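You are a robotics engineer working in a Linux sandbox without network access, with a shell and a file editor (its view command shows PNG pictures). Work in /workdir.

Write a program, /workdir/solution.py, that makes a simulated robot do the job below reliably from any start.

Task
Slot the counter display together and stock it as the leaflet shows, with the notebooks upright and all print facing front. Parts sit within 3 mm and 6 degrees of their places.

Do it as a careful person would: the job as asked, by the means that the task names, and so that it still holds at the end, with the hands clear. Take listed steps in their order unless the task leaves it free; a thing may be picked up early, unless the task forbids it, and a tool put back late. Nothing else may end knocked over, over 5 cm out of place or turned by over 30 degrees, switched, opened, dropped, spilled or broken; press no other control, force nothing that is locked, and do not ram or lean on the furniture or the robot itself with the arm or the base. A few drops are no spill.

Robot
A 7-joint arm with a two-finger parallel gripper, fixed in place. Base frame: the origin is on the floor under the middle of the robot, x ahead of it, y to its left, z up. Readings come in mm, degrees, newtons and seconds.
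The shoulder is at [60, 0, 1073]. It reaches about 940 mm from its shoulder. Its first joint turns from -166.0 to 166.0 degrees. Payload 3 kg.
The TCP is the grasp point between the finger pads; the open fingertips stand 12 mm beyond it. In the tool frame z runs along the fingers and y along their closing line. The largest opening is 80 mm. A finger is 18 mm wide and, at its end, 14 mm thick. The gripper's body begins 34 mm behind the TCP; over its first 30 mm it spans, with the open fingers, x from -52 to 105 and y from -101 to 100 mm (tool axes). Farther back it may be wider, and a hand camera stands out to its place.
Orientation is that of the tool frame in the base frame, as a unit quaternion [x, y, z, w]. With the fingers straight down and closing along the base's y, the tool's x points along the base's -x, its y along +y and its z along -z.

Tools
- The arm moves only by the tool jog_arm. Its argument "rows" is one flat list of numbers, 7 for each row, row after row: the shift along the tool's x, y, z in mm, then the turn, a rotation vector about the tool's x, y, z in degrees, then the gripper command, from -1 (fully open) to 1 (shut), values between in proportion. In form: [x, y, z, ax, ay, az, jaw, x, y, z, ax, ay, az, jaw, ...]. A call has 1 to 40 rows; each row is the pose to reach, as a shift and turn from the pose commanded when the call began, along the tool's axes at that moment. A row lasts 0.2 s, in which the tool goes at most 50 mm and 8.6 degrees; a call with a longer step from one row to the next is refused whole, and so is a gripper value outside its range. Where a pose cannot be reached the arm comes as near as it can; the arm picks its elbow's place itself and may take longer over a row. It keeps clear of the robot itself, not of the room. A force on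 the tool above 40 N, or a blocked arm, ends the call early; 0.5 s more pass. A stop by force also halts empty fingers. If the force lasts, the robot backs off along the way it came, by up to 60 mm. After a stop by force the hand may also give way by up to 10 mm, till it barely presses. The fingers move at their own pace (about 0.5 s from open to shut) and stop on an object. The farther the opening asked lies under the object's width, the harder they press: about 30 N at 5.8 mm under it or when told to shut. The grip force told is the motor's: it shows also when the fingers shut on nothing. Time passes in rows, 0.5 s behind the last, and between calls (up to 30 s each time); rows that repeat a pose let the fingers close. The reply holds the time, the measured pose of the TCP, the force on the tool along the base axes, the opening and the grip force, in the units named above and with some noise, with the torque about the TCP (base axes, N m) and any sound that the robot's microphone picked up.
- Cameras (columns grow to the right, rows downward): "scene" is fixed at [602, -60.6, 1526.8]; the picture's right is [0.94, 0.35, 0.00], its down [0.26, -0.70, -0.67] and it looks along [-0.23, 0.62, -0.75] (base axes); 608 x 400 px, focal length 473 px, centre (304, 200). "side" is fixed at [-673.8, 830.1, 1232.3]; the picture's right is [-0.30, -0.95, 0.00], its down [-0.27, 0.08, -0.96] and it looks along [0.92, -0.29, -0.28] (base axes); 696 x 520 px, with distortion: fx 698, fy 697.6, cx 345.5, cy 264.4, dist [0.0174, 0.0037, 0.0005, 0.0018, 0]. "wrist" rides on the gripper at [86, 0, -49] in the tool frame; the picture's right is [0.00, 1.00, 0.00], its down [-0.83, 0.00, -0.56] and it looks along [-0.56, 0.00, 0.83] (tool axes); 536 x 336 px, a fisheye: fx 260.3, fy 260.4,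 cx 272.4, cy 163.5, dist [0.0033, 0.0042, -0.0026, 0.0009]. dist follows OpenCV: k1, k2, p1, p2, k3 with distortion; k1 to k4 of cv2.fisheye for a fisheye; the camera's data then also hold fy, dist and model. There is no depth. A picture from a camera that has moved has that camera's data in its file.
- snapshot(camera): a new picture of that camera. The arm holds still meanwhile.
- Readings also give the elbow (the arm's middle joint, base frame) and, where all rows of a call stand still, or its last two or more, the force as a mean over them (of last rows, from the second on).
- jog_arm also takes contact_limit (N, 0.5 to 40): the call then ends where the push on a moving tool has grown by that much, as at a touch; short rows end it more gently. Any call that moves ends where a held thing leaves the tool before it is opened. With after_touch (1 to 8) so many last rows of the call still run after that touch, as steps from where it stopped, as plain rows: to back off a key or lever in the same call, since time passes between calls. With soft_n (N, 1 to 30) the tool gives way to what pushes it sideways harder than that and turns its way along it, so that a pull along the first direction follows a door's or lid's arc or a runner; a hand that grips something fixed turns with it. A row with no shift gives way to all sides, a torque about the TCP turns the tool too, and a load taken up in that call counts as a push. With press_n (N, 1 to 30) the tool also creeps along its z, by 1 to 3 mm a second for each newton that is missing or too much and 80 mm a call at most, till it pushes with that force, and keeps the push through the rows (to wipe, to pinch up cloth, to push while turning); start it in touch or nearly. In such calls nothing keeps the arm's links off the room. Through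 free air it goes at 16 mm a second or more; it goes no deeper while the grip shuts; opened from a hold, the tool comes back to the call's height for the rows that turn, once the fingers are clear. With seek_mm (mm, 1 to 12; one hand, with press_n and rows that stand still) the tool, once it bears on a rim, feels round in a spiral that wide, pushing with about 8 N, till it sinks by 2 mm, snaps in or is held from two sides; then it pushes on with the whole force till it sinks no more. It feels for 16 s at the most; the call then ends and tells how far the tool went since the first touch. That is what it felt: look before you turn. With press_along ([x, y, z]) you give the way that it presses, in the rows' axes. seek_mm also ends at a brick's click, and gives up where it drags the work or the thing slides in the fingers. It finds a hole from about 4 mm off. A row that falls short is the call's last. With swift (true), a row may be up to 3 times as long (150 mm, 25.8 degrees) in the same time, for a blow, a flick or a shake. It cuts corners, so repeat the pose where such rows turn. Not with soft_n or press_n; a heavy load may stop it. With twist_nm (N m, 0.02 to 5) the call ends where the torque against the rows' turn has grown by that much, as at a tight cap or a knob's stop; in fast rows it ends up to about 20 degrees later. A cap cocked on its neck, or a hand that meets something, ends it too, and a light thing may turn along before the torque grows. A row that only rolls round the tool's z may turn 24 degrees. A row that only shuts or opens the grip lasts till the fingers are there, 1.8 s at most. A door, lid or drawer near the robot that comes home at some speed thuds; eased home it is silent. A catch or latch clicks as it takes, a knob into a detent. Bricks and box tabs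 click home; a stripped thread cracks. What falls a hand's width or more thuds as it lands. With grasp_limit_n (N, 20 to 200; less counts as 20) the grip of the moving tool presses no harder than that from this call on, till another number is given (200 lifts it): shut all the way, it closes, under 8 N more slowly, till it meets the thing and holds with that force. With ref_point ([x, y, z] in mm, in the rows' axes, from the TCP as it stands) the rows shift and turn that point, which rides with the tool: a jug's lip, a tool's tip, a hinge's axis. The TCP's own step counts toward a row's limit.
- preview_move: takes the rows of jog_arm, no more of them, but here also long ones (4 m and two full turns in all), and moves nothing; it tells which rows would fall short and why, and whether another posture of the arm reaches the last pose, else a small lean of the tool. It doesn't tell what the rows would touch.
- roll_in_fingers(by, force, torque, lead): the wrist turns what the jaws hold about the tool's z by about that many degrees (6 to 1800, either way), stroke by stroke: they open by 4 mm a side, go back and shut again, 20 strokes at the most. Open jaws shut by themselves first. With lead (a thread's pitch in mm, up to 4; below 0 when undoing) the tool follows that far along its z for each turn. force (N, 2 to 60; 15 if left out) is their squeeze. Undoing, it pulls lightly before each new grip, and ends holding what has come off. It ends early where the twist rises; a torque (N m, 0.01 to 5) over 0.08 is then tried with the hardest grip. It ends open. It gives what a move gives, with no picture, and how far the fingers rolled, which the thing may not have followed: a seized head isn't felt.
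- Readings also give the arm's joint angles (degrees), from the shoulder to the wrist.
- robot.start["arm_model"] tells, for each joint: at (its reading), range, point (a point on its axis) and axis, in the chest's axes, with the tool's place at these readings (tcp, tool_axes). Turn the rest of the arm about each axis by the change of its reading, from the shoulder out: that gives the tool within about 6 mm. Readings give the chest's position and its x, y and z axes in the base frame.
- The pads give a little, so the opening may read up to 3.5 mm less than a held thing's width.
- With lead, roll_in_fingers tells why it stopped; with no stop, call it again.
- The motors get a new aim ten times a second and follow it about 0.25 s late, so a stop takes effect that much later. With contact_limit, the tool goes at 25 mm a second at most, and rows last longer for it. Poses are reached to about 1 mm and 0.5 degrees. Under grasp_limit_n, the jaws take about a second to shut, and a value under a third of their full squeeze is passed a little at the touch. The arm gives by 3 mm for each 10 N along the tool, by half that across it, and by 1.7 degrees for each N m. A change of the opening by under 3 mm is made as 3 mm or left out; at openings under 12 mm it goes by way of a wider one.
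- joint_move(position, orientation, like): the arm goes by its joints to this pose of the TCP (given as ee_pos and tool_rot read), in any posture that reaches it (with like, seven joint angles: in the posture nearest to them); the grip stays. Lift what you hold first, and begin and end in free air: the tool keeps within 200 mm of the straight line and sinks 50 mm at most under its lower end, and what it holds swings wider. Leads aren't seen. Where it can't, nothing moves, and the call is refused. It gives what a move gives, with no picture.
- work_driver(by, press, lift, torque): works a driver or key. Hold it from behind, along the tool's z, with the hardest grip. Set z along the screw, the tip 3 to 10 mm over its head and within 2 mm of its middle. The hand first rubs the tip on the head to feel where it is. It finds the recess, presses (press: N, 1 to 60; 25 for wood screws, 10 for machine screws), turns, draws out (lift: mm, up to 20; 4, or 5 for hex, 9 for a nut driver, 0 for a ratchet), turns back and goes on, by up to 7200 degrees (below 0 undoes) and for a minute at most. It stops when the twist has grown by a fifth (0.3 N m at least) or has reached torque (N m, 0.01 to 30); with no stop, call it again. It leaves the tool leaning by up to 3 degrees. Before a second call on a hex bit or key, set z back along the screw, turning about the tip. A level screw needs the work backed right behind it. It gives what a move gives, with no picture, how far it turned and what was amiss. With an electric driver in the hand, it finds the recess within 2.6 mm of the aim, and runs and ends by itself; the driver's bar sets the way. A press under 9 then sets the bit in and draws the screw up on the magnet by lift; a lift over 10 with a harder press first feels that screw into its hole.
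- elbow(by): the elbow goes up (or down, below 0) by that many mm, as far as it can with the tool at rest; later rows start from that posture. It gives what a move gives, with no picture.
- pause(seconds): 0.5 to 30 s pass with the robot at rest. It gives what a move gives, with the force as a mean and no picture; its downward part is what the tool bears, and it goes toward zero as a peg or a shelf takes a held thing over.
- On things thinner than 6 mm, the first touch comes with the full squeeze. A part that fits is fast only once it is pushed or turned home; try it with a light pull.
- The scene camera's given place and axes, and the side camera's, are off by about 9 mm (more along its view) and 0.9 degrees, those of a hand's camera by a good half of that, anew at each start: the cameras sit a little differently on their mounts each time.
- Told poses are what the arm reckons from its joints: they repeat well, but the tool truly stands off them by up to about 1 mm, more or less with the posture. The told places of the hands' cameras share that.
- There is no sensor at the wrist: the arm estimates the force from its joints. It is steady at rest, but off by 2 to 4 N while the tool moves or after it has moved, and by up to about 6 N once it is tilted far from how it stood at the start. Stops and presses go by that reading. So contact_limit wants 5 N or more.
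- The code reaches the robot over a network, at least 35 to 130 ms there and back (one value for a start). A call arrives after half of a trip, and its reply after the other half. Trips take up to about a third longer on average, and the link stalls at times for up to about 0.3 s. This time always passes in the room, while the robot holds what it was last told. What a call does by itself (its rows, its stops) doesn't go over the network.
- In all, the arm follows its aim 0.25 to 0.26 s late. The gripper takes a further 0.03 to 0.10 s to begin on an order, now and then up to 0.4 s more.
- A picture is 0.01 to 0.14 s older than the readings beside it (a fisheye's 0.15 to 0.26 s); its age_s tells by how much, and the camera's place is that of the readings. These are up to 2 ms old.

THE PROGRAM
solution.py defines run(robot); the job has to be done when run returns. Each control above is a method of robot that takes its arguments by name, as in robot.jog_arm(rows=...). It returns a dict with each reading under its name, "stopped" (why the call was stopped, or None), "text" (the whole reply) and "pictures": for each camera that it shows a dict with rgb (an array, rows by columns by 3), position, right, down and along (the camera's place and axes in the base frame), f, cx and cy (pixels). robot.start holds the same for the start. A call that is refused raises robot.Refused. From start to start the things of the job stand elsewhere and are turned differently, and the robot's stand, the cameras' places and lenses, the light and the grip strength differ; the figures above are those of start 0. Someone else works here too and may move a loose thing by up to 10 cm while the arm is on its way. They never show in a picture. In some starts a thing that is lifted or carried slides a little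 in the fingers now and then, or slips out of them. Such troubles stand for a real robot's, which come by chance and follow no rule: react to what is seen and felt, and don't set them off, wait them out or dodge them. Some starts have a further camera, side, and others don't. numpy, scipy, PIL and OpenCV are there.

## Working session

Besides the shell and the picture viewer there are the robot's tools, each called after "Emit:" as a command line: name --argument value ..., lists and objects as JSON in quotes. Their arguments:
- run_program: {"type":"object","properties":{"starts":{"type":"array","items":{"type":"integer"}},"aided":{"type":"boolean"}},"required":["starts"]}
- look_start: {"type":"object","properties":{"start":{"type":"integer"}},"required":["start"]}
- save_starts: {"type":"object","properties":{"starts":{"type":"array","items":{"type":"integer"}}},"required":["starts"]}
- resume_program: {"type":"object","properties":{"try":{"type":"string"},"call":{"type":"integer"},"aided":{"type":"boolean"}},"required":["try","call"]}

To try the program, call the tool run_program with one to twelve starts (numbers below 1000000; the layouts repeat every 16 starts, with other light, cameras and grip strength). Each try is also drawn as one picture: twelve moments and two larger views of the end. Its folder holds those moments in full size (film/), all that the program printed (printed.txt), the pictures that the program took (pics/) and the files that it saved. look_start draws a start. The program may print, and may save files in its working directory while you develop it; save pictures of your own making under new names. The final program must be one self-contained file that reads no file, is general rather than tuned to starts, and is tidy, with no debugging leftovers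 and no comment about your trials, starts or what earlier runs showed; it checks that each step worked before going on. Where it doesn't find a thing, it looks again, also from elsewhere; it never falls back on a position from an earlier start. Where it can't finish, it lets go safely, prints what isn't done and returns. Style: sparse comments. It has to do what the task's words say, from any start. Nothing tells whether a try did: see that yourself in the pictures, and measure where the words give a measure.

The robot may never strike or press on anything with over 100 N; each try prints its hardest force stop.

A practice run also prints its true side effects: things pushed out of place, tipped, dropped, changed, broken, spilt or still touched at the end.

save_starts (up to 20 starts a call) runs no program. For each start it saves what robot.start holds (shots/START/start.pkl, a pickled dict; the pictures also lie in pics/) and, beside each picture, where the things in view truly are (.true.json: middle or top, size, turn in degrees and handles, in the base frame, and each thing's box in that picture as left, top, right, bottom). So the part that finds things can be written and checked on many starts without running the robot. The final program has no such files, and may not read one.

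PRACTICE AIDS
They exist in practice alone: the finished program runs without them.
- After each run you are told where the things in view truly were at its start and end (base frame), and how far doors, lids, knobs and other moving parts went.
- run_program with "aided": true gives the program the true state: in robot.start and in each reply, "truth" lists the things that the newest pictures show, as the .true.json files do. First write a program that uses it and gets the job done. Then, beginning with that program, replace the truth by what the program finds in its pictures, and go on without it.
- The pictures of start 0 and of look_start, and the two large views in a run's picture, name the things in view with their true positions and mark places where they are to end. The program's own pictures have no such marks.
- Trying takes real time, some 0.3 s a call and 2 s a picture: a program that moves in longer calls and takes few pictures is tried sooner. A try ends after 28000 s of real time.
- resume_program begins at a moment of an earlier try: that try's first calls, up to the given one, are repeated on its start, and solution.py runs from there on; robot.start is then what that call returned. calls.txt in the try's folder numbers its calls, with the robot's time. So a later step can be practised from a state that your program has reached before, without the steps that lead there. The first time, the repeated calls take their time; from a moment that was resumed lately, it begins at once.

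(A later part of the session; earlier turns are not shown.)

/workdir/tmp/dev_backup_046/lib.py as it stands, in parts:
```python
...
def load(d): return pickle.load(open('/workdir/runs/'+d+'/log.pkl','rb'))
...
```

```bash
cd /workdir/dev && ls -la && wc -l p*.py && cat p6_rescue.py
```

```text
total 6440
drwxr-xr-x 2 agent agent    4096 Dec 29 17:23 .
drwxr-xr-x 8 agent agent    4096 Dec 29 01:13 ..
-rw-r--r-- 1 agent agent     210 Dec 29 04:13 all8.sh
-rw-r--r-- 1 agent agent    2442 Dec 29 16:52 bench.py
-rw-r--r-- 1 agent agent    1052 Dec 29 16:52 bench_mk.py
-rw-r--r-- 1 agent agent     468 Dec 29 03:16 build.py
-rw-r--r-- 1 agent agent     290 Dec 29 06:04 ed.py
-rw-r--r-- 1 agent agent    1755 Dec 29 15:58 endcheck.py
-rw-r--r-- 1 agent agent 6110522 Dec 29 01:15 fits.pkl
-rw-r--r-- 1 agent agent    3590 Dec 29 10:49 hooks.txt
-rw-r--r-- 1 agent agent    2172 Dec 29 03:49 k1.py
-rw-r--r-- 1 agent agent     737 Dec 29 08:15 layouts.txt
-rw-r--r-- 1 agent agent    3585 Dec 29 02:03 lib.py
-rw-r--r-- 1 agent agent    1295 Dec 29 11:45 lint.py
-rw-r--r-- 1 agent agent    1688 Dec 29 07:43 mkres.py
-rw-r--r-- 1 agent agent     826 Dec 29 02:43 o1.txt
-rw-r--r-- 1 agent agent     766 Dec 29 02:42 o2.txt
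-rw-r--r-- 1 agent agent    1533 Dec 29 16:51 off.py
-rw-r--r-- 1 agent agent   13408 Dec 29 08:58 p1_geo.py
-rw-r--r-- 1 agent agent   10761 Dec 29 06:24 p2_vis.py
-rw-r--r-- 1 agent agent    7655 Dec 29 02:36 p3_find.py
-rw-r--r-- 1 agent agent   14267 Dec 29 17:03 p3_loose.py
-rw-r--r-- 1 agent agent   10375 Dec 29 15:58 p4_arm.py
-rw-r--r-- 1 agent agent   31713 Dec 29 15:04 p5_job.py
-rw-r--r-- 1 agent agent   31553 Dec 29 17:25 p6_rescue.py
-rw-r--r-- 1 agent agent    2518 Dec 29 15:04 p7_run.py
-rw-r--r-- 1 agent agent    7620 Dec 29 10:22 resume.txt
-rw-r--r-- 1 agent agent     765 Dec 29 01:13 s14.pkl
-rw-r--r-- 1 agent agent    2397 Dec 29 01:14 s14b.pkl
-rw-r--r-- 1 agent agent     666 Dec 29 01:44 show.py
-rw-r--r-- 1 agent agent     705 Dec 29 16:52 strip.py
-rw-r--r-- 1 agent agent     736 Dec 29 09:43 summ.py
-rw-r--r-- 1 agent agent     723 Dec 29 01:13 t1.py
-rw-r--r-- 1 agent agent     782 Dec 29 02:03 t10.py
-rw-r--r-- 1 agent agent     303 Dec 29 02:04 t11.py
-rw-r--r-- 1 agent agent    2928 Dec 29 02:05 t12.py
-rw-r--r-- 1 agent agent    2109 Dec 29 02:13 t13.py
-rw-r--r-- 1 agent agent     628 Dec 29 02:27 t14.py
-rw-r--r-- 1 agent agent     830 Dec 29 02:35 t15.py
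-rw-r--r-- 1 agent agent     849 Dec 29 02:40 t16.py
-rw-r--r-- 1 agent agent     456 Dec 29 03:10 t17.py
-rw-r--r-- 1 agent agent    1774 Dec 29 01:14 t2.py
-rw-r--r-- 1 agent agent     135 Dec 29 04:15 t20.py
-rw-r--r-- 1 agent agent     373 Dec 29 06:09 t21.py
-rw-r--r-- 1 agent agent     725 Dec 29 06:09 t22.py
-rw-r--r-- 1 agent agent     230 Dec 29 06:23 t23.py
-rw-r--r-- 1 agent agent    1990 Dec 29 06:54 t24.py
-rw-r--r-- 1 agent agent     944 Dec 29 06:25 t25.py
-rw-r--r-- 1 agent agent     774 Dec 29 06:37 t26.py
-rw-r--r-- 1 agent agent     649 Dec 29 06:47 t27.py
-rw-r--r-- 1 agent agent    1498 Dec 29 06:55 t28.py
-rw-r--r-- 1 agent agent     404 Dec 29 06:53 t29.py
-rw-r--r-- 1 agent agent    1813 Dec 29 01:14 t3.py
-rw-r--r-- 1 agent agent    1149 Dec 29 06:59 t30.py
-rw-r--r-- 1 agent agent    1247 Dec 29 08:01 t31.py
-rw-r--r-- 1 agent agent     708 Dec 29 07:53 t32.py
-rw-r--r-- 1 agent agent    2839 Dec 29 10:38 t33.py
-rw-r--r-- 1 agent agent     882 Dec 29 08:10 t34.py
-rw-r--r-- 1 agent agent     630 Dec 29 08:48 t35.py
-rw-r--r-- 1 agent agent     351 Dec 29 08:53 t36.py
-rw-r--r-- 1 agent agent     661 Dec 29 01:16 t4.py
-rw-r--r-- 1 agent agent    1068 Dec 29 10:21 t40.py
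-rw-r--r-- 1 agent agent     844 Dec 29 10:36 t41.py
-rw-r--r-- 1 agent agent     810 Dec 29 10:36 t42.py
-rw-r--r-- 1 agent agent    1787 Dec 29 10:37 t43.py
-rw-r--r-- 1 agent agent     112 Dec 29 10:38 t44.py
-rw-r--r-- 1 agent agent     742 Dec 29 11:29 t45.py
-rw-r--r-- 1 agent agent    1063 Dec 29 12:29 t46.py
-rw-r--r-- 1 agent agent    1123 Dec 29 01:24 t5.py
-rw-r--r-- 1 agent agent     607 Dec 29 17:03 t50.py
-rw-r--r-- 1 agent agent     987 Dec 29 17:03 t51.py
-rw-r--r-- 1 agent agent     673 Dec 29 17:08 t52.py
-rw-r--r-- 1 agent agent    1358 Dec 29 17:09 t53.py
-rw-r--r-- 1 agent agent     569 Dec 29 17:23 t54.py
-rw-r--r-- 1 agent agent     393 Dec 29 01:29 t6.py
-rw-r--r-- 1 agent agent    1055 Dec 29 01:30 t7.py
-rw-r--r-- 1 agent agent    1796 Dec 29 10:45 t8.py
-rw-r--r-- 1 agent agent     636 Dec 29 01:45 t9.py
-rw-r--r-- 1 agent agent     920 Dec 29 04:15 top.py
-rw-r--r-- 1 agent agent    2641 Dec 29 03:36 x1.txt
-rw-r--r-- 1 agent agent     878 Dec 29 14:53 x10.txt
-rw-r--r-- 1 agent agent     543 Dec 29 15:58 x11.txt
-rw-r--r-- 1 agent agent    1825 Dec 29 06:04 x2.txt
-rw-r--r-- 1 agent agent    5388 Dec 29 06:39 x3.txt
-rw-r--r-- 1 agent agent    1525 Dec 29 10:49 x4.txt
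-rw-r--r-- 1 agent agent    3497 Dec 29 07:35 x5.txt
-rw-r--r-- 1 agent agent    2561 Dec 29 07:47 x6.txt
-rw-r--r-- 1 agent agent    2259 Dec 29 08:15 x7.txt
-rw-r--r-- 1 agent agent    1036 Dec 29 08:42 x8.txt
-rw-r--r-- 1 agent agent    1036 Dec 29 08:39 x8a.txt
-rw-r--r-- 1 agent agent    1800 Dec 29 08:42 x8b.txt
-rw-r--r-- 1 agent agent    1355 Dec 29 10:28 x9.txt
   312 p1_geo.py
   197 p2_vis.py
   137 p3_find.py
   252 p3_loose.py
   237 p4_arm.py
   622 p5_job.py
   593 p6_rescue.py
    66 p7_run.py
  2416 total


# ---------------------------------------------------------------- picking up a fallen part

STEEPEST = 68.0
ROLL = 24.0
LEDGE = 6.0  # a pad ends so far behind the TCP, and the finger steps back there


def tilt_of(hand):
    return np.degrees(np.arccos(np.clip(-hand[2, 2], -1, 1)))


def weight_centre(part):
    return outline_and_face(part)[1].mean(0)


def on_table(part, m):
    return shifted(m, z=TABLE - carry(m, part.corners)[:, 2].min())


def laid_flat(part, m):
    """The pose in which a part would lie on the table below m."""
    level = pose(carry(m, part.middle), np.degrees(np.cross(m[:3, 1] * np.sign(m[2, 1]), (0, 0, 1))))
    return on_table(part, level @ pose(-carry(m, part.middle)) @ m)


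def glide(part, start, goal, step, rubbing=0):
    """The poses of a part that slides from start to goal at one height.

    Fingertips turn a part only while it moves along, so it goes to and fro to cover rubbing mm for each degree.
    """
    a, b = carry(start, part.middle), carry(goal, part.middle)
    turn, length = heading(goal @ inverse(start)), np.linalg.norm((b - a)[:2])
    strokes = np.ceil(max(rubbing * abs(turn) - length, 0) / 48)
    turned = np.linspace(0, 1, int(max(length + 48 * strokes, 2 * abs(turn)) / step) + 2)
    ahead = 1 - np.abs(1 - np.abs(turned + 7.6 / max(length, 12) * np.arcsin(np.sin(2 * np.pi * strokes * turned))))
    return [standing(*a + (b - a) * (s, s, 0), turn * t) @ pose(-a) @ start for s, t in zip(ahead, turned)]


def overlaps(bodies, points):
    for body in bodies:
        local = carry(inverse(body.world), points)
        local = local[((local > body.corners.min(0)) & (local < body.corners.max(0))).all(1)]
        if (np.einsum("ni,spi->nsp", local, body.planes[..., :3]) + body.planes[..., 3] < 0).all(2).any():
            return True
    return False


def unjam(scene, part):
    """Corrects the pose of a part that seems to reach into something else."""
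    others, points = scene.others(part), np.vstack(outline_and_face(part, 200))
    for shift in sorted(itertools.product(np.arange(-6, 6.1, 1.5), repeat=3), key=np.linalg.norm):
        if not overlaps(others, carry(shifted(part.world, *shift), points)):
            part.local = shifted(part.local, *shift)
            return


def stances(part):
    """The poses in which a part can stand on an edge, with its weight over the origin; upright comes first."""
    found = []
    for angle in (0, 90, -90):
        m = pose(turn=(0, angle, 0)) @ pose(-weight_centre(part))
        x, _, z = carry(m, part.corners).T
        foot = x[z < z.min() + 0.1]
        if foot.min() < -5 and foot.max() > 5 and z.min() > -70:
            found.append(shifted(m, z=-z.min()))
    return found


def face_holds(part):
    """Holds on a part's faces, from all round its outline."""
    holds, (_, face) = [], outline_and_face(part, 400)
    for angle, side in itertools.product(range(0, 360, 15), (1, -1)):
        turn = pose(turn=(0, angle, 0)) @ grasp(0, 0, side)
        if tilt_of(part.world @ turn) > STEEPEST:
            continue
        flat, skin = (carry(inverse(turn), points) for points in (face, part.skin))
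        away = flat - flat[:, None]
        depth = np.where(np.abs(away[..., 0]) < 30, -away[..., 2], 0).max(1)
        covered = ((np.abs(away[..., 0]) < 10) & (np.abs(away[..., 2] - 2) < 10)).sum(1)
        spots = np.flatnonzero((depth < 26) & (covered > 0.6 * covered.max()))
        chosen = []
        for k in sorted(spots, key=lambda k: np.linalg.norm(flat[k] - flat.mean(0))):
            if all(np.linalg.norm(flat[k] - flat[j]) > 22 or flat[k, 2] < flat[j, 2] - 9 for j in chosen):
                if box_distance((skin - flat[k])[:, None], HAND_BOXES[:, 0], HAND_BOXES[:, 1]) > 4:
                    chosen.append(k)
        holds += [shifted(turn, *face[k]) for k in chosen]
    return holds


def edge_holds(part):
    """Holds across a part, on two edges, with the fingertips level with its lower face or a little beyond."""
    (lo, hi), (outline, _) = (part.slab.min(0), part.slab.max(0)), outline_and_face(part, 400)
    across, along = (0, 2) if (hi - lo)[0] < (hi - lo)[2] else (2, 0)
    if (hi - lo)[across] > 77:
        return []
    rims = [outline[np.abs(outline[:, across] - end) < 1.2, along] for end in (outline[:, across].min(), outline[:, across].max())]
    first, last = max(rim.min() for rim in rims) + 9, min(rim.max() for rim in rims) - 9
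    holds = []
    for at, side, beyond in itertools.product(np.linspace(first, last, int((last - first) / 15) + 2), (1, -1), (4, -0.6)):
        hold = pose((lo + hi) / 2)
        hold[:3, 1], hold[:3, 2] = side * np.eye(3)[across], (0, -np.sign(part.world[2, 1]), 0)
        hold[:3, 0], hold[along, 3] = np.cross(hold[:3, 1], hold[:3, 2]), at
        holds.append(hold @ pose((0, 0, (hi - lo)[1] / 2 + beyond - FINGERTIP)))
    return holds


def press_holds(part):
    """Ways to set both fingertips on a lying part round its weight's centre: the hand's pose on it and the opening."""
    up, centre, size, holds = np.sign(part.world[2, 1]), weight_centre(part), np.ptp(part.slab, axis=0), []
    face = cKDTree(outline_and_face(part, 400)[1])
    for axis, side, share, tilt, x, z in itertools.product(
            (0, 2), (1, -1), (1, 0.6), (0, 25, -25, 45, -45), (0, 25, -25, 50, -50), (0, 12, -12)):
        opening, line = np.clip(share * size[axis] - 34, 0, 80), side * np.eye(3)[axis]
        hold = pose(centre + (x, up * size[1] / 2, z))
        hold[:3, :3] = np.c_[np.cross(line, (0, -up, 0)), line, (0, -up, 0)]
        tips = centre + (x, 0, z) + np.outer((-1, 1), line * (opening / 2 + 7))
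        hold = hold @ pose(turn=(0, tilt, 0)) @ pose((9 * np.sign(tilt), 0, -FINGERTIP))
        if face.query(tips)[0].max() < 5 and abs(x) < 0.3 * size[0] and tilt_of(part.world @ hold) < 50:
            holds.append((abs(tilt) + tilt_of(part.world @ hold) + abs(x) + 2 * abs(z) - opening / 2, hold, opening))
    return [option[1:] for option in sorted(holds, key=lambda option: option[0])]


def push_holds(part, way):
    """Poses of the shut hand, with the fingertips just behind the edge of a part that is to be pushed along way."""
    outline, body = carry(part.world, outline_and_face(part, 400)[0]), carry(part.world, part.skin)
    heights = np.arange(outline[:, 2].min() + 12, outline[:, 2].max() - 6, 10)
    for height, back, aside, yaw in itertools.product(heights, (0, 20, 40), (0, 20, -20), range(0, 360, 90)):
        rim = outline[np.abs(outline[:, 2] - height) < 2]
        behind = standing(*rim[(rim @ way).argmin()] - 22 * way, np.degrees(np.arctan2(way[1], way[0])))
        hand = behind @ pose(turn=(aside, -back, 0)) @ pointing_down((0, 0, FINGERTIP - 6), yaw)
        if finger_clearance(hand, 0, body) > 3 and clearance(shifted(hand, *12 * way), body) > 2:
            yield hand


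def backed(part, hold):
    """A hold drawn back until the fingertips are clear of the part."""
    x, _, z = carry(inverse(hold), part.skin).T
    return hold @ pose((0, 0, z[np.abs(x) < 12].min() - FINGERTIP - 10))


def scoop_way(part, side, overhang):
    """For a part that juts over the table's edge: how a rolled hand gets the ledge behind one pad under its top,
    how it goes on from there, shutting, until the part lies between the pads, and the hold that results."""
    up, (_, front, _), (_, back, top) = np.sign(part.world[2, 1]), part.slab.min(0), part.slab.max(0)
    rim, reach = part.slab[part.slab[:, 2] > top - 0.1, 0], min(overhang - 9.5, 11)
    hold = grasp((rim.min() + rim.max()) / 2, top - reach - LEDGE, side, (front + back) / 2)
    heel = np.array([0, up * (up * part.corners[part.corners[:, 2] < 5, 1]).min(), 0])
    rest = (hold[0, 3], front if up > 0 else back, top - reach)
    angles = np.linspace(0, 90 - ROLL - np.degrees(np.arcsin(part.world[2, 2])), 24)
    raised = [part.world @ pose(heel, (-up * angle, 0, 0)) @ pose(-heel) for angle in angles]
    askew = np.radians(angles[::-1])
    openings = ((LEDGE + FINGERTIP) * np.sin(askew) + back - front + np.interp(angles, (10, 27), (7.5, 0))) / np.cos(askew)
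    last = raised[-1] @ hold
    across = np.sign(last[2, 1]) * last[:3, 1]
    arc = [shifted(last, *carry(m, rest) + opening / 2 * across + LEDGE * last[:3, 2] - last[:3, 3])
           for m, opening in zip(raised, openings)]
    outside = shifted(arc[0], *(reach + 16) * part.world[:3, 2] - (0, 0, 3))
    return [shifted(outside, z=45), outside, shifted(arc[0], z=-3)], arc, openings, hold


class Rescuer(Handler):
    """Brings a part that has slipped out of the fingers into a pose where it can be taken as usual."""

    def __init__(self, robot):
        super().__init__(robot)
        self.tried, self.views = [], []

    def recheck(self, views):
        """Updates the bases that the views show well; tells whether they all stood where they were."""
        unmoved = True
        for base in self.scene.bases[:3]:
            before = base.world[:3, 3]
            view = min(views, key=lambda v: np.linalg.norm(v.project(before) - v.centre))
            if np.linalg.norm(view.project(before) - view.centre) < 130 and not self.track(view, base, enough=0.5):
                find(self.scene, views, base)
            unmoved &= np.linalg.norm(base.world[:3, 3] - before) < 6
        return unmoved

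    def find_fallen(self, part):
        expected = part.local is not None
        last = part.world if expected else self.arm.last_held
        centre = carry(last, part.middle)
        self.arm.last_held = last
        for turn, out in ((0, 0), (0, -110), (14, 0), (-14, 0), (0, 110)):
            spot = polar(bearing(centre) + turn, radius(centre) + out, TABLE)
            part.put(None, None)
            self.views = self.look_round(spot)
            self.recheck(self.views)
            if expected:
                part.local, expected = last, False
                support = fit_loose(self.scene, self.views, part)
< truncated lines 297-416 >
...tep(part, holder, rest @ turn, 16, (0, -4.4 - part.corners[:, 1].max()), [], "slot")

    def destinations(self, step):
        """Kinds of places for a part, the more useful first: for each, which holds suit it and the places."""
        part = step.part

        def upright_in(stance):
            return lambda hold: abs(hold[1, 1]) > 0.9 and tilt_of(stance @ hold) < STEEPEST

        def can_go_on(spot):
            return self.supposing(part, spot, self.choose, step)[0] > 3

        seats = [self.homeward(part, turn) for turn in (np.eye(4), HALF_TURN)] + [step] * (part is self.scene.header)
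        yield upright_in(np.eye(4)), lambda: seats
        for stance in stances(part)[:1]:
            yield upright_in(stance), lambda: filter(can_go_on, self.free_spots(part, stance))
        for up in (1, -1):
            yield lambda hold: -up * hold[1, 2] > 0.9, lambda: self.edge_spots(step, up)
        for stance in stances(part)[1:]:
            yield upright_in(stance), lambda: self.free_spots(part, stance)

    def fits(self, part, hold, place):
        """Whether the hand can bring the part to a place, which is a step or a pose on the table."""
        if isinstance(place, Step):
            return self.place_clearance(place, hold) > 1.5
        return self.supposing(part, shifted(place, z=self.overreach(place @ hold)),
                              lambda: self.hold_clearance(part, hold, self.cloud(part, 0)) > 3 and self.way_free(part, hold))

    @staticmethod
    def overreach(hand):
        """How far the fingertips of a hand that points down would reach into the table."""
        return max(TABLE + 0.6 + FINGERTIP - hand[2, 3], 0)

    def place_for(self, step, holds):
        """The first of the holds that suits the most useful kind of place, and such a place."""
        part = step.part
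        for suits, places in self.destinations(step):
            usable = list(itertools.islice((h for h in holds if suits(h) and (part.parent or self.way_free(part, h))), 10))
            for place, hold in itertools.product(itertools.islice(places(), 12) if usable else (), usable):
                if self.fits(part, hold, place):
                    return hold, place

    def regrasp_plan(self, step):
        part, cloud, options = step.part, self.cloud(step.part, 0), []
        for hold in face_holds(part) + edge_holds(part):
            gap = self.hold_clearance(part, hold, cloud) if tilt_of(part.world @ hold) < STEEPEST else 0
            if gap > 1.5:
                lever = np.linalg.norm((hold[:3, 3] - weight_centre(part))[::2])
                tilts = tilt_of(part.world @ hold) ** 2 + min(tilt_of(hold), 90) ** 2
                depth = hold[1, 2] * (hold[1, 3] - part.middle[1])
                options.append((tilts / 2500 + lever / 100 - min(gap, 6) / 8 - depth / 8, hold))
        plan = self.place_for(step, [hold for _, hold in sorted(options, key=lambda option: option[0])])
        return plan and plan[:1]

    def regrasp(self, part, hold):
        self.take(part, hold)
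        self.arm.move(shifted(self.arm.pose, z=self.lift_for(part)), step=8)

    def put_down(self, step):
        """Sets the held part down where it can be taken again."""
        arm, part = self.arm, step.part
        hold, place = self.place_for(step, [inverse(part.local)]) or (None, self.homeward(part))
        if isinstance(place, Step):
            return self.place(place)
        self.come_to(shifted(place @ hold, z=SLACK + 10))
        if width(part, hold) > 20:
            arm.feel(shifted(place @ hold, z=self.overreach(place @ hold) + 0.5), step=3)
        else:
            arm.sound(shifted(place @ hold, z=-5))
        note("down", twist(inverse(place) @ arm.pose @ part.local), arm.reading["wrist_force"])  #D
        arm.held = None
        arm.grip(self.loose_opening(part, hold))
        part.put(None, place)
        arm.move(arm.pose @ inverse(hold) @ backed(part, hold), step=8)

    # ------------------------------------------------------------ a part that lies flat

    def scoop_plan(self, step):
        part = step.part
        lying, cloud = inverse(self.scene.table[0]) @ part.world, self.cloud(part, 0) + (0, 0, 35)
        overhang = carry(lying, grasp(0, part.slab[:, 2].max(), 1)[:3, 3])[1]
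        if lying[1, 2] < 0.985 or lying[2, 3] > 10 or not 14 < overhang < 45:
            return None
        for side in (1, -1):
            plan = way, arc, openings, _ = scoop_way(part, side, overhang)
            hands = [shifted(hand, z=35) for hand in way + arc]  # beyond the edge the hand may go below the table's top
            if (min(finger_clearance(hand, opening, cloud) for hand, opening in zip(hands, [openings[0]] * 3 + [*openings])) > 2
                    and way_clearance(hands, cloud, enough=3) > 3 and way_out(way[0], self.height(), self.cloud(part))[1] > 3):
                return plan

    def scoop(self, part, way, arc, openings, hold):
        arm = self.arm
        arm.grip(openings[0])
        self.come_close(part, way[0])
        note("scoop", arm.reading["joint angles"], arm.reading["elbow"], links(arm.pose)[2], radius(way[0][:3, 3]))  #D
        arm.move(*way[1:], step=6)
        openings = openings - np.linspace(0, 4, len(arc))
        for _ in range(3):  # the arm stops whenever the part shifts between the fingers
            reached = np.argmin([np.linalg.norm(hand - arm.pose) for hand in arc])
            if arm.follow(arc[reached:], openings[reached:]):
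                break
        part.put(None, arm.pose @ inverse(hold))
        self.close_on(part, hold)
        arm.move(shifted(arm.pose, z=self.lift_for(part)), step=8)

    def glides_freely(self, part, goal):
        others, face = self.scene.others(part), outline_and_face(part, 400)[1]
        way = glide(part, part.world, goal, 8)[1:] + [goal]
        return not any(overlaps(others, carry(shifted(m, z=1.5), face)) for m in way[::-1])

    def nearby_goals(self, part):
        """Places to which a lying part could be slid without turning it."""
        now, centre, flat = part.world, weight_centre(part), laid_flat(part, part.world)
        base = self.nearest_base(part)
        for distance, turn in itertools.product((30, 60, 90, 130, 180, 240, 320), range(0, 360, 30)):
            shift = distance * (base.world @ standing(0, 0, 0, turn))[:3, 0]
            goal = shifted(flat, *shift)
            if not self.glides_freely(part, goal):
                goal = shifted(now, *shift)
                x, y, _ = np.abs(carry(inverse(base.world) @ goal, centre))
                if base is self.scene.plinth or turn % 180 or max(x, y) > 98 or not self.glides_freely(part, goal):
                    continue
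            if table_margin(self.scene.table, carry(goal, centre)) > 35:
                yield goal

    def slide_goals(self, step):
        """Where a lying part should be slid to: the table's edge, or else a place from which it can get further."""
        part, now = step.part, step.part.world
        spots = [spot for spot in self.edge_spots(step, np.sign(now[2, 1])) if np.abs(twist(inverse(now) @ spot)).max() > 7]

        def leads_on():
            return self.regrasp_plan(step) or part.world[2, 3] < TABLE + 9 and any(self.glides_freely(part, m) for m in spots)

        if abs((now - laid_flat(part, now))[2, 3]) < 3 and abs(now[2, 1]) > 0.99:
            yield from (spot for spot in spots if self.glides_freely(part, spot))
        yield from (goal for goal in self.nearby_goals(part) if self.supposing(part, goal, leads_on))

    def slides(self, part, goals):
        """The ways to slide a part to those of the goals for which the hand has room: hold, opening and goal."""
        cloud = self.cloud(part, 0)
        holds = [(hold, opening) for hold, opening in press_holds(part) if clearance(part.world @ hold, cloud) > 2]
        for goal in goals if holds else ():
            way = glide(part, part.world, goal, 30) + [goal]
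            for hold, opening in holds:
                hands = [m @ hold for m in way]
                if (table_margin(self.scene.table, carry(goal @ hold, (0, 0, FINGERTIP))) > 4
                        and way_clearance(hands, cloud, enough=2) > 2
                        and min(finger_clearance(shifted(hand, z=3), opening, cloud) for hand in hands) > 1
                        and all(way_out(shifted(hand, z=20), self.height(), cloud)[1] > 1 for hand in (hands[0], hands[-1]))):
                    yield hold, opening, goal
                    break

    def slide_plan(self, step):
        return next(self.slides(step.part, itertools.islice(self.slide_goals(step), 12)), None)

    def slide(self, part, hold, opening, goal):
        """Drags a lying part along under the fingertips."""
        arm, start = self.arm, part.world
        arm.grip(opening)
        self.come_close(part, shifted(start @ hold, z=20))
        arm.feel(shifted(start @ hold, z=1), step=3)
        rubbing = np.radians(0.35 * np.sum(np.ptp(part.slab, axis=0) ** 2) / (opening / 2 + 7))
        way = [m @ hold for m in glide(part, start, goal, 2 if abs((goal - start)[2, 3]) > 5 else 4, min(rubbing, 7))]
        for stretch in [way[:1] * 6] + [way[k:k + 25] for k in range(0, len(way), 25)]:
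            here = arm.pose
            level = [shifted(hand, z=(here - hand)[2, 3]) for hand in stretch]
            if not arm.follow(level, press_n=8, press_along=(-here[2, :3]).tolist()):
                break
            note("slid", arm.reading["ee_pos"], arm.reading["wrist_force"])  #D
        part.put(None, arm.pose @ inverse(hold))
        arm.move(shifted(arm.pose, z=20), step=6)

    # ------------------------------------------------------------ a part that leans on a neighbour

    def push_plan(self, step):
        """How to push a leaning part along by its edge until it juts out far enough to be taken."""
        part, cloud = step.part, self.cloud(step.part, 0)
        if not 0.15 < abs(part.world[2, 1]) < 0.95:
            return None
        level = unit(np.cross(part.world[:3, 1], (0, 0, 1)))
        for distance, way in itertools.product((28, 45), (level, -level)):
            goal = shifted(part.world, *distance * way)
            if not self.glides_freely(part, goal) or not self.supposing(part, goal, self.regrasp_plan, step):
                continue
            for start in push_holds(part, way):
                hands = [shifted(start, z=40), start, shifted(start, *(distance + 10) * way)]
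                if (min(finger_clearance(hand, 0, cloud) for hand in between(*hands[1:], 8) + hands) > 2
                        and way_clearance(hands, cloud, enough=2) > 2 and way_out(hands[0], self.height(), self.cloud())[1] > 1):
                    return hands, goal

    def push(self, part, hands, goal):
        self.arm.grip(0)
        self.come_close(part, hands[0])
        self.arm.feel(*hands[1:], force=8, step=3)
        part.put(None, goal)
        self.arm.move(*hands[1::-1], step=8)

    # ------------------------------------------------------------ the rescue

    def is_ready(self, step):
        """Whether a fallen part can be taken as usual; one that stands in a groove counts as its holder's again."""
        part = step.part
        if tilt_of(part.world @ DOWN) > 40:
            return False
        for holder, y, turn in itertools.product(self.scene.bases[1:3], GROOVES, (np.eye(4), HALF_TURN)):
            local = inverse(holder.world) @ part.world
            seat = standing(local[0, 3], y, 8) @ turn
            off = twist(inverse(seat) @ local)
            if abs(local[0, 3]) < 100 and np.abs(off[:3]).max() < 3 and np.abs(off[3:]).max() < 6:
                part.put(holder, seat)
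                part.local = local
                return True
        return self.choose(step)[0] > 1.5

    def direct_tactic(self, step):
        """What to do next with a fallen part, and the plan for that. What has been tried often comes last."""
        planners = {self.scoop: self.scoop_plan, self.regrasp: self.regrasp_plan,
                    self.push: self.push_plan, self.slide: self.slide_plan}
        for action in sorted(planners, key=lambda action: self.tried.count((step, action)) // 3):
            plan = planners[action](step)
            if plan:
                return action, (step.part, *plan)

    def tactic(self, step):
        """Like direct_tactic, but it may first take a detour, or sliding the plinth or a holder out of the way."""
        part = step.part
        unjam(self.scene, part)
        tactic = self.direct_tactic(step)
        if tactic:
            return tactic
        for plan in self.slides(part, self.nearby_goals(part)):
            if self.supposing(part, plan[-1], self.direct_tactic, step):
                return self.slide, (part, *plan)
        moves = sorted(itertools.product(self.scene.bases[:3], (70, 130, 200), range(0, 360, 45)), key=lambda move: move[1])
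        with self.riding(part):
            move = self.helpful_move(moves, lambda: self.supposing(part, part.world, self.direct_tactic, step))
        if move:
            return self.make_way, (part, *move)
        if self.tried.count((step, self.forget)) < 2:
            return self.forget, (part,)
        raise Lost(f"the {part.name} has fallen where the fingers cannot take it")

    @contextlib.contextmanager
    def riding(self, part):
        """Meanwhile a part that rests on the plinth or a holder moves along with it."""
        if carry(part.world, part.corners)[:, 2].min() > TABLE + 4:
            base = self.nearest_base(part)
            part.put(base, inverse(base.world) @ part.world)
        try:
            yield
        finally:
            part.put(None, part.world)

    def make_way(self, part, base, goal):
        with self.riding(part):
            self.drag(base, goal)

    def forget(self, part):
        """Has a part searched for anew, in case it was misjudged."""
        self.arm.last_held = part.world
        part.put(None, None)

    def rescue(self, step):
        """Brings a part that is held badly, or has fallen, to where it can be taken as usual."""
        part = step.part
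        while sum(other is step for other, _ in self.tried) < 20:
            if self.arm.held:
                self.put_down(step)
                if part.parent is step.base:
                    return
            self.find_fallen(part)
            if self.is_home(step) or self.is_ready(step):
                note("plan", "ready", part.parent and part.parent.name, part.world[2, :3])  #D
                return
            if not self.tried:
                self.survey_edge()
            action, plan = self.tactic(step)
            note("plan", action.__name__, part.world[2, :3], carry(part.world, part.middle), (plan[-1] - part.world)[:3, 3] if action in (self.slide, self.push) else "")  #D
            self.tried.append((step, action))
            action(*plan)
        raise Lost(f"the {part.name} does not stand up")
```

```bash
cd /workdir/dev && cat t53.py && cat build.py && cat mkres.py
```

```text
from bench import *
import lib; lib.DEBUG=False
def world(i):
    c,sc,views,part=setup(i); j=Job.__new__(Job); j.scene=sc; j.steps=leaflet_steps(sc); B=sc.bases+sc.parts
    f=Scene(); j.homes={p:(B[(f.bases+f.parts).index(q.parent)],q.rest) for p,q in zip(sc.parts,f.parts)}; j.homes[sc.boards[2]]=j.homes[sc.boards[0]]
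    j.done=[B[k] for k in c['shots'][-1]['done']]; j.tried=[]; j.dragged={}
    j.arm=type('A',(),dict(held=None,pose=views[-1].hand))(); key='/workdir/tmp/w%d.pkl'%i
    if os.path.exists(key): part.put(None,pickle.load(open(key,'rb')))
    else: find_loose(sc,views,part,c['shots'][-1]['last_held']); pickle.dump(part.local,open(key,'wb'))
    return j,next(s for s in j.steps if s.part is part)
def tell(j,step):
    t=time.process_time()
    if j.is_home(step) or j.is_ready(step): return 'ready'
    try: a,plan=j.tactic(step)
    except Lost: return 'LOST %.0fs'%(time.process_time()-t)
    s=a.__name__
    if s=='slide': s+=' '+fmt((plan[-1]-step.part.world)[:3,3].round())
    if s=='drag': s+=' '+plan[0].name+fmt((plan[1]-plan[0].world)[:2,3].round())
    return s+' %.0fs'%(time.process_time()-t)
def one(i):
    j,step=world(i)
    return i,C[i]['run'],step.part.name,tell(j,step) if step.part.local is not None else 'unseen'
if __name__=='__main__':
    for i in map(int,sys.argv[1].split(',')): print(*one(i),flush=True)
import sys,os,re
D=os.path.dirname(os.path.abspath(__file__))
s=''.join(open(D+'/'+f).read() for f in sorted(os.listdir(D)) if re.match(r'p\d_.*\.py$',f))
if sys.argv[1:]==['final']:
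    s=''.join(l for l in s.splitlines(True) if not l.rstrip().endswith('#D'))
else:
    s+=open(D+'/hooks.txt').read()
    for f in sys.argv[1:]: s+='\n'+open(D+'/'+f).read()
compile(s,'solution.py','exec')
open('/workdir/solution.py','w').write(s); print(len(s.splitlines()),'lines')
# mkres.py RUN SHOT : writes resume.txt, which restores the program's state at that picture; prints the call to resume at
from lib import *
import base64
s=dict(shots(sys.argv[1])[int(sys.argv[2])]); [s.pop(k) for k in ('pic','truth')]
def plain(o):
    if isinstance(o,np.ndarray): return ('A',o.tolist())
    if isinstance(o,dict): return {k:plain(v) for k,v in o.items()}
    if isinstance(o,(list,tuple)): return [plain(v) for v in o]
    return float(o) if isinstance(o,np.floating) else o
s.pop('reading')
open('resume.txt','w').write('''
def x_unplain(o):
    if isinstance(o, tuple): return np.array(o[1])
    if isinstance(o, dict): return {k: x_unplain(v) for k, v in o.items()}
    return [x_unplain(v) for v in o] if isinstance(o, list) else o
X_STATE = x_unplain(%r)


def x_arm_init(self, robot):
    self.robot, self.reading = robot, robot.start
    self.lens, self.fix, self.jaw = Lens(), np.eye(4), X_STATE['jaw']
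    self.held = self.last_held = None
    self.mount, self.lens.local = X_STATE['mount'], X_STATE['lens']


def x_restore(self):
    sc = self.scene
    B = sc.bases + sc.parts + [sc.hand]
    for b, (p, l, r) in zip(B, X_STATE['state']):
        b.parent, b.local, b.rest = None if p is None else B[p], l, r
        if b.parent is sc.hand: self.arm.held = b
    sc.table, self.done = X_STATE['table'], [B[k] for k in X_STATE['done']]
    self.dragged = {B[k]: m for k, m in X_STATE['dragged'].items()}
    self.steps = [s for s in self.steps if s.part not in self.done]
    self.views = [self.arm.look()]
    self.arm.last_held = X_STATE.get('last_held')


Arm.__init__, Job.survey = x_arm_init, x_restore
'''%plain(s))
print('resume at call',s['call']-1)
```

```bash
cd /workdir/dev && (timeout 560 python t53.py 75,143,128,65 > /workdir/tmp/t53a.txt 2>&1 &) ; timeout 560 python t53.py 137,142,39,29 > /workdir/tmp/t53b.txt 2>&1; cat /workdir/tmp/t53a.txt /workdir/tmp/t53b.txt
```

```text
75 039_start132 green notebook make_way 18s
143 040_start148 medium cross board push 11s
128 040_start126 medium cross board push 7s
65 038_start135 tall cross board make_way 83s
137 040_start137 tall cross board make_way 126s
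142 040_start147 red notebook forget 353s
39 038_start126 red notebook slide [25.00 -16.00 -4.00] 14s
```

```bash
cd /workdir/dev && sed -n 175,305p p6_rescue.py; cat p7_run.py
```

```text
            view = min(views, key=lambda v: np.linalg.norm(v.project(before) - v.centre))
            if np.linalg.norm(view.project(before) - view.centre) < 130 and not self.track(view, base, enough=0.5):
                find(self.scene, views, base)
            unmoved &= np.linalg.norm(base.world[:3, 3] - before) < 6
        return unmoved

    def find_fallen(self, part):
        expected = part.local is not None
        last = part.world if expected else self.arm.last_held
        centre = carry(last, part.middle)
        self.arm.last_held = last
        for turn, out in ((0, 0), (0, -110), (14, 0), (-14, 0), (0, 110)):
            spot = polar(bearing(centre) + turn, radius(centre) + out, TABLE)
            part.put(None, None)
            self.views = self.look_round(spot)
            self.recheck(self.views)
            if expected:
                part.local, expected = last, False
                support = fit_loose(self.scene, self.views, part)
                note("expected", support, twist(inverse(last) @ part.local))  #D
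                if support > 0.72:
                    return settle(self.scene, self.views, part, support)
            if find_loose(self.scene, self.views, part, shifted(last, *(spot - centre)[:2])):
                found = carry(part.world, part.middle)
                if np.linalg.norm((found - spot)[:2]) > 70:
                    self.views = self.look_round(found)
                    settle(self.scene, self.views, part, fit_loose(self.scene, self.views, part))
                return
        raise Lost(f"the {part.name} has fallen and is nowhere to be seen")

    def survey_edge(self):
        """Measures the table's front edge from above the table, where its side does not show."""
        edge, lo, hi = self.scene.table
        views = [self.look_from(edge @ pointing_down((x, -70, 340), yaw, -25)) for x, yaw in ((-250, -180), (100, 0), (350, 0))]
        self.scene.table = fit_edge(views, edge, ((9, 1, 3), (2, 0.3, 2))), lo, hi
        note("edge", twist(inverse(edge) @ self.scene.table[0]), carry(inverse(self.scene.table[0]), SHOULDER)[1], heading(self.scene.table[0]))  #D

    def come_to(self, goal):
        self.travel(goal)
        if not self.recheck([self.arm.look()]):
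            raise Trouble("something has been moved")
        self.descend(goal)

    def come_close(self, part, goal):
        """Comes to goal and checks that the loose part is still there."""
        self.come_to(goal)
        view, believed = self.arm.look(), part.local
        support = fit_loose(self.scene, [view], part, np.full(6, 2.0), (4, 2, 1))
        part.local = believed
        note("close", support)  #D
        if support < 0.5:
            self.doubt(part)
        return view

    # ------------------------------------------------------------ room

    def loose_opening(self, part, hold):
        return min(width(part, hold) + 16, 80)

    def hold_clearance(self, part, hold, cloud):
        """The room for the hand as it comes to a hold, shuts on it or leaves it."""
        hands, opening = [part.world @ h for h in (hold, backed(part, hold))], self.loose_opening(part, hold)
        states = [(hand, opening) for hand in hands] + [(hands[0], width(part, hold) + 3)]
        gap = min(2 * finger_clearance(hand, jaws, cloud) + 2 for hand, jaws in states)
        return min(gap, way_clearance(hands, cloud, enough=0)) if gap > 0 else gap

    def way_free(self, part, hold):
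        cloud, load = self.cloud(part), (part, inverse(hold))
        lifted = shifted(part.world @ hold, z=self.lift_for(part))
        return (way_clearance([part.world @ hold, lifted], cloud) > 1 and way_out(lifted, self.height(load), cloud, load)[1] > -1
                and way_out(part.world @ backed(part, hold), self.height(), cloud)[1] > 1)

    def pick_clearance(self, part, hold):
        gap = super().pick_clearance(part, hold)
        return gap if part.parent else min(gap, self.hold_clearance(part, hold, self.cloud(part, 0)))

    def nearest_base(self, part):
        centre = carry(part.world, weight_centre(part))
        return min(self.scene.bases[:3], key=lambda base: np.linalg.norm(base.world[:3, 3] - centre))

    def floor_plan(self, part):
        """A function that tells how far points are from other things, seen from above."""
        tree = cKDTree(self.cloud(part, 0)[:, :2])
        return lambda points: tree.query(points[..., :2])[0]

    def free_spots(self, part, stance):
        """Places on the table where a part could stand like this, the better ones first."""
        x, here = carry(stance, part.corners)[:, 0], part.world[:3, 3]
        spots = np.array([standing(*polar(bearing(here) + turn, r, TABLE), yaw) for turn in np.arange(-75, 75, 2.5)
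                          for r in range(380, 730, 25) for yaw in range(0, 360, 20)])
        points = spots[:, None, :3, 3] + spots[:, None, :3, 0] * np.linspace(x.min(), x.max(), 7)[:, None]
        room = np.minimum(self.floor_plan(part)(points), table_margin(self.scene.table, points) - 50).min(1)
        variety = np.random.default_rng(0).uniform(0, 15, len(room))
        merit = room.clip(0, 55) - 0.04 * np.linalg.norm(spots[:, :3, 3] - here, axis=1) + variety
        return [spots[k] @ stance for k in np.argsort(-merit)[:400] if room[k] > 14]

    def edge_spots(self, step, up):
        """Places where a part could lie, with the face towards up * y on top, and be scooped from the table's edge."""
        part, (edge, lo, hi) = step.part, self.scene.table
        room, top, spots = self.floor_plan(part), part.slab[:, 2].max(), []
        overhang = min(top - weight_centre(part)[2] - 5, 26)
        for x in np.arange(lo[0] + 140, hi[0] - 140, 20):
            spot = on_table(part, edge @ pose((x, overhang - top, 0), (-90, 0, 0)) @ standing(0, 0, 0, 90 + 90 * up))
            gap = room(carry(spot, part.skin)).min()
            if gap > 5:
                spots.append((min(gap, 30) - abs(radius(carry(edge, (x, 0, 0))) - 540) / 8, spot))
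        spots.sort(key=lambda option: -option[0])
        errors = (-4, 4, 0), (4, 4, 0)
        return [spot for _, spot in spots
                if all(self.supposing(part, shifted(spot, *edge[:3, :3] @ e), self.scoop_plan, step) for e in errors)]

    def supposing(self, part, where, test, *arguments):
        """What test gives with the part lying loose at where."""
        before = part.parent, part.local, self.arm.held
        part.parent, part.local, self.arm.held = None, where, None
        result = test(*arguments)
        part.parent, part.local, self.arm.held = before
        return result

    # ------------------------------------------------------------ taking it up and setting it down

    def take(self, part, hold):
        if part.parent:
            return super().take(part, hold)
        arm = self.arm
        arm.grip(self.loose_opening(part, hold))
        views = self.views + [self.come_close(part, part.world @ backed(part, hold))]
        settle(self.scene, views, part, fit_loose(self.scene, views, part, (2, 2, 2, 2, 2, 2), (3, 2, 1)))
        arm.move(part.world @ backed(part, hold), step=10)
        if not arm.feel(part.world @ hold, force=7, step=2) and np.linalg.norm((arm.pose - part.world @ hold)[:3, 3]) > 2:
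            arm.move(part.world @ backed(part, hold), step=10)


# ---------------------------------------------------------------- the job

class Job(Rescuer):
    def retry(self, action, *arguments):
        for tries_left in range(9, -1, -1):
            try:
                return action(*arguments)
            except Trouble as trouble:
                note("trouble", str(trouble))  #D
                if not tries_left:
                    raise
                print("Trying again:", trouble)

    def install(self, step):
        scene, part = self.scene, step.part
        note("=====", part.name, self.arm.reading["t"])  #D
        if self.arm.held or part.parent is None:
            self.rescue(step)
        if part is scene.boards[2] and part.parent is scene.board_holder and part.local[1, 3] > 0 and abs(part.local[0, 3]) < 70:
            self.draw_out(step)
        if part.parent is not step.base:
            self.transfer(step)
        self.confirm(step)
        if part is scene.header:
            self.stand_up(step)
        self.done.append(part)

    def displaced_holders(self):
        return [holder for holder, where in self.dragged.items()
                if holder is not self.scene.plinth and np.linalg.norm((holder.local - where)[:3, 3]) > 30]

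    def let_go(self):
        """Sets down what is still held, wherever that can be done, and takes the hand away."""
        arm = self.arm
        with contextlib.suppress(Trouble):
            if arm.held:
                self.put_down(next(step for step in self.steps if step.part is arm.held))
        with contextlib.suppress(Trouble):
            if arm.held:
                arm.sound(shifted(arm.pose, z=TABLE + FINGERTIP - arm.pose[2, 3]))
                arm.held.put(None, None)
                arm.held = None
                arm.grip(min(arm.opening + 16, 80))
        with contextlib.suppress(Trouble):
            self.rise()

    def run(self):
        try:
            self.survey()
            for step in self.steps:
                self.retry(self.install, step)
            for holder in self.displaced_holders():
                self.retry(self.drag, holder, self.dragged[holder])
        except (Trouble, Lost) as trouble:
            print("Stopped:", trouble)
        self.let_go()
        missing = [step.part.name for step in self.steps if step.part not in self.done]
        missing += [f"putting the {holder.name} back" for holder in self.displaced_holders()]
        if missing:
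            print("Not done:", ", ".join(missing))


def run(robot):
    Job(robot).run()
```

```bash
cd /workdir/dev && cat /workdir/tmp/t53b.txt; python - <<'E'
import pickle
C=pickle.load(open('/workdir/tmp/bench.pkl','rb'))
for i in (75,143,128,65,137,142,39,29):
    c=C[i]; print(i,c['run'],{k:(v if not isinstance(v,(list,dict)) else len(v)) for k,v in c.items() if k not in('truth',)} , [s['call'] for s in c['shots']])
E
cat bench_mk.py; tail -25 /workdir/runs/040_start148/notes.txt
```

```text
137 040_start137 tall cross board make_way 126s
142 040_start147 red notebook forget 353s
39 038_start126 red notebook slide [25.00 -16.00 -4.00] 14s
75 039_start132 {'run': '039_start132', 'k': 79, 'part': 10, 'first': False, 'shots': 4} [368, 371, 374, 377]
143 040_start148 {'run': '040_start148', 'k': 37, 'part': 7, 'first': True, 'shots': 4} [156, 159, 162, 166]
128 040_start126 {'run': '040_start126', 'k': 175, 'part': 7, 'first': False, 'shots': 4} [692, 695, 698, 701]
65 038_start135 {'run': '038_start135', 'k': 36, 'part': 8, 'first': True, 'shots': 4} [162, 166, 170, 174]
137 040_start137 {'run': '040_start137', 'k': 73, 'part': 8, 'first': True, 'shots': 4} [326, 330, 333, 337]
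142 040_start147 {'run': '040_start147', 'k': 63, 'part': 13, 'first': True, 'shots': 4} [316, 319, 322, 325]
39 038_start126 {'run': '038_start126', 'k': 53, 'part': 13, 'first': True, 'shots': 4} [243, 246, 249, 252]
29 035_start121 {'run': '035_start121', 'k': 91, 'part': 13, 'first': True, 'shots': 4} [400, 403, 406, 409]
from lib import *
import lib,glob,re; lib.DEBUG=False
C=[]
for d in sorted(glob.glob('/workdir/runs/03[45689]_*')+glob.glob('/workdir/runs/04[0234]_*')):
    run=os.path.basename(d)
    if not os.path.exists(d+'/shots.pkl'): continue
    S=pickle.load(open(d+'/shots.pkl','rb')); last=None; part=None; first=False
    if not S or not S[-1]['truth']: continue
    for l in open(d+'/notes.txt'):
        w=l.split()
        if not w: continue
        if w[0]=='look': last=int(w[1])
        if w[0]=='trouble' and 'slipped' in l: first=True
        if w[0]=='loose':
            s=S[last]; idx=[i for i,(p,loc,*r) in enumerate(s['state']) if 4<=i<15 and loc is None]
            if len(idx)==1 and s.get('last_held') is not None and s['table'] is not None:
                C.append(dict(run=run,k=last,part=idx[0],first=first,shots=S[last-3:last+1]))
            first=False
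print(len(C),sum(c['first'] for c in C)); pickle.dump(C,open('/workdir/tmp/bench.pkl','wb'))
T=C[0]['shots'][-1]['truth']; T=T['things'] if isinstance(T,dict) else T; print(T[1])
look 151 call 613 t 1699.90 [106.60 710.48 1045.59]
TRUTH 151 board holder off [5.80 6.10 0.00] tilt 0; tall cross board off [5.50 5.80 0.40] tilt 4; header off [4.60 6.60 -0.30] tilt 1
look 152 call 616 t 1704.50 [178.33 628.64 1045.16]
look 153 call 619 t 1709.10 [273.12 679.62 1045.45]
look 154 call 622 t 1713.70 [207.18 759.77 1045.42]
track plinth [-0.34 -0.15 0.06] 0.82 444 [0.74 0.87 0.84 0.76]
track board holder [7.70 6.20 0.63] 0.66 1034 [0.65 0.60 0.74]
track board holder [7.72 6.31 0.66] 0.67 1035 [0.65 0.60 0.77]
expected 0.45 [2.96 0.45 7.76 0.39 0.49 0.08]
fit 0.61 0.95 0 179.41 [0.00 0.84 -0.54]
fit 0.96 0.94 0 179.93 [0.00 -0.84 0.55]
fit 0.96 0.94 0 0.69 [-0.00 0.84 0.55]
fit 0.62 0.95 0 179.60 [-0.00 -0.84 -0.54]
loose 1.43 0.96 [-0.00 0.84 0.55] [181.75 719.93 783.51]
plan slide [-0.00 0.84 0.55] [181.75 719.93 785.01] [0.00 14.20 37.00 69.28 69.28 -69.28]
travel 335.00 2 2
elbow [99.20 20.30 -18.10 101.20 -24.00 34.50 53.70]
look 155 call 628 t 1750.70 [177.26 715.35 1074.54]
TRUTH 155 board holder off [-1.90 -0.20 0.00] tilt 0; tall cross board off [-1.70 -0.60 -0.00] tilt 4; header off [-1.80 0.20 -0.50] tilt 1
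way 2 40.38
look 156 call 630 t 1754.40 [176.59 714.09 816.90]
close 0.90
slid [175.00 714.40 794.40] [-2.30 -1.10 8.00]
slid [196.80 694.20 790.00] [-3.20 0.30 5.00]
end 635 calls 157 pictures 1766.20 s; real 2144.83 cpu 569.76
```

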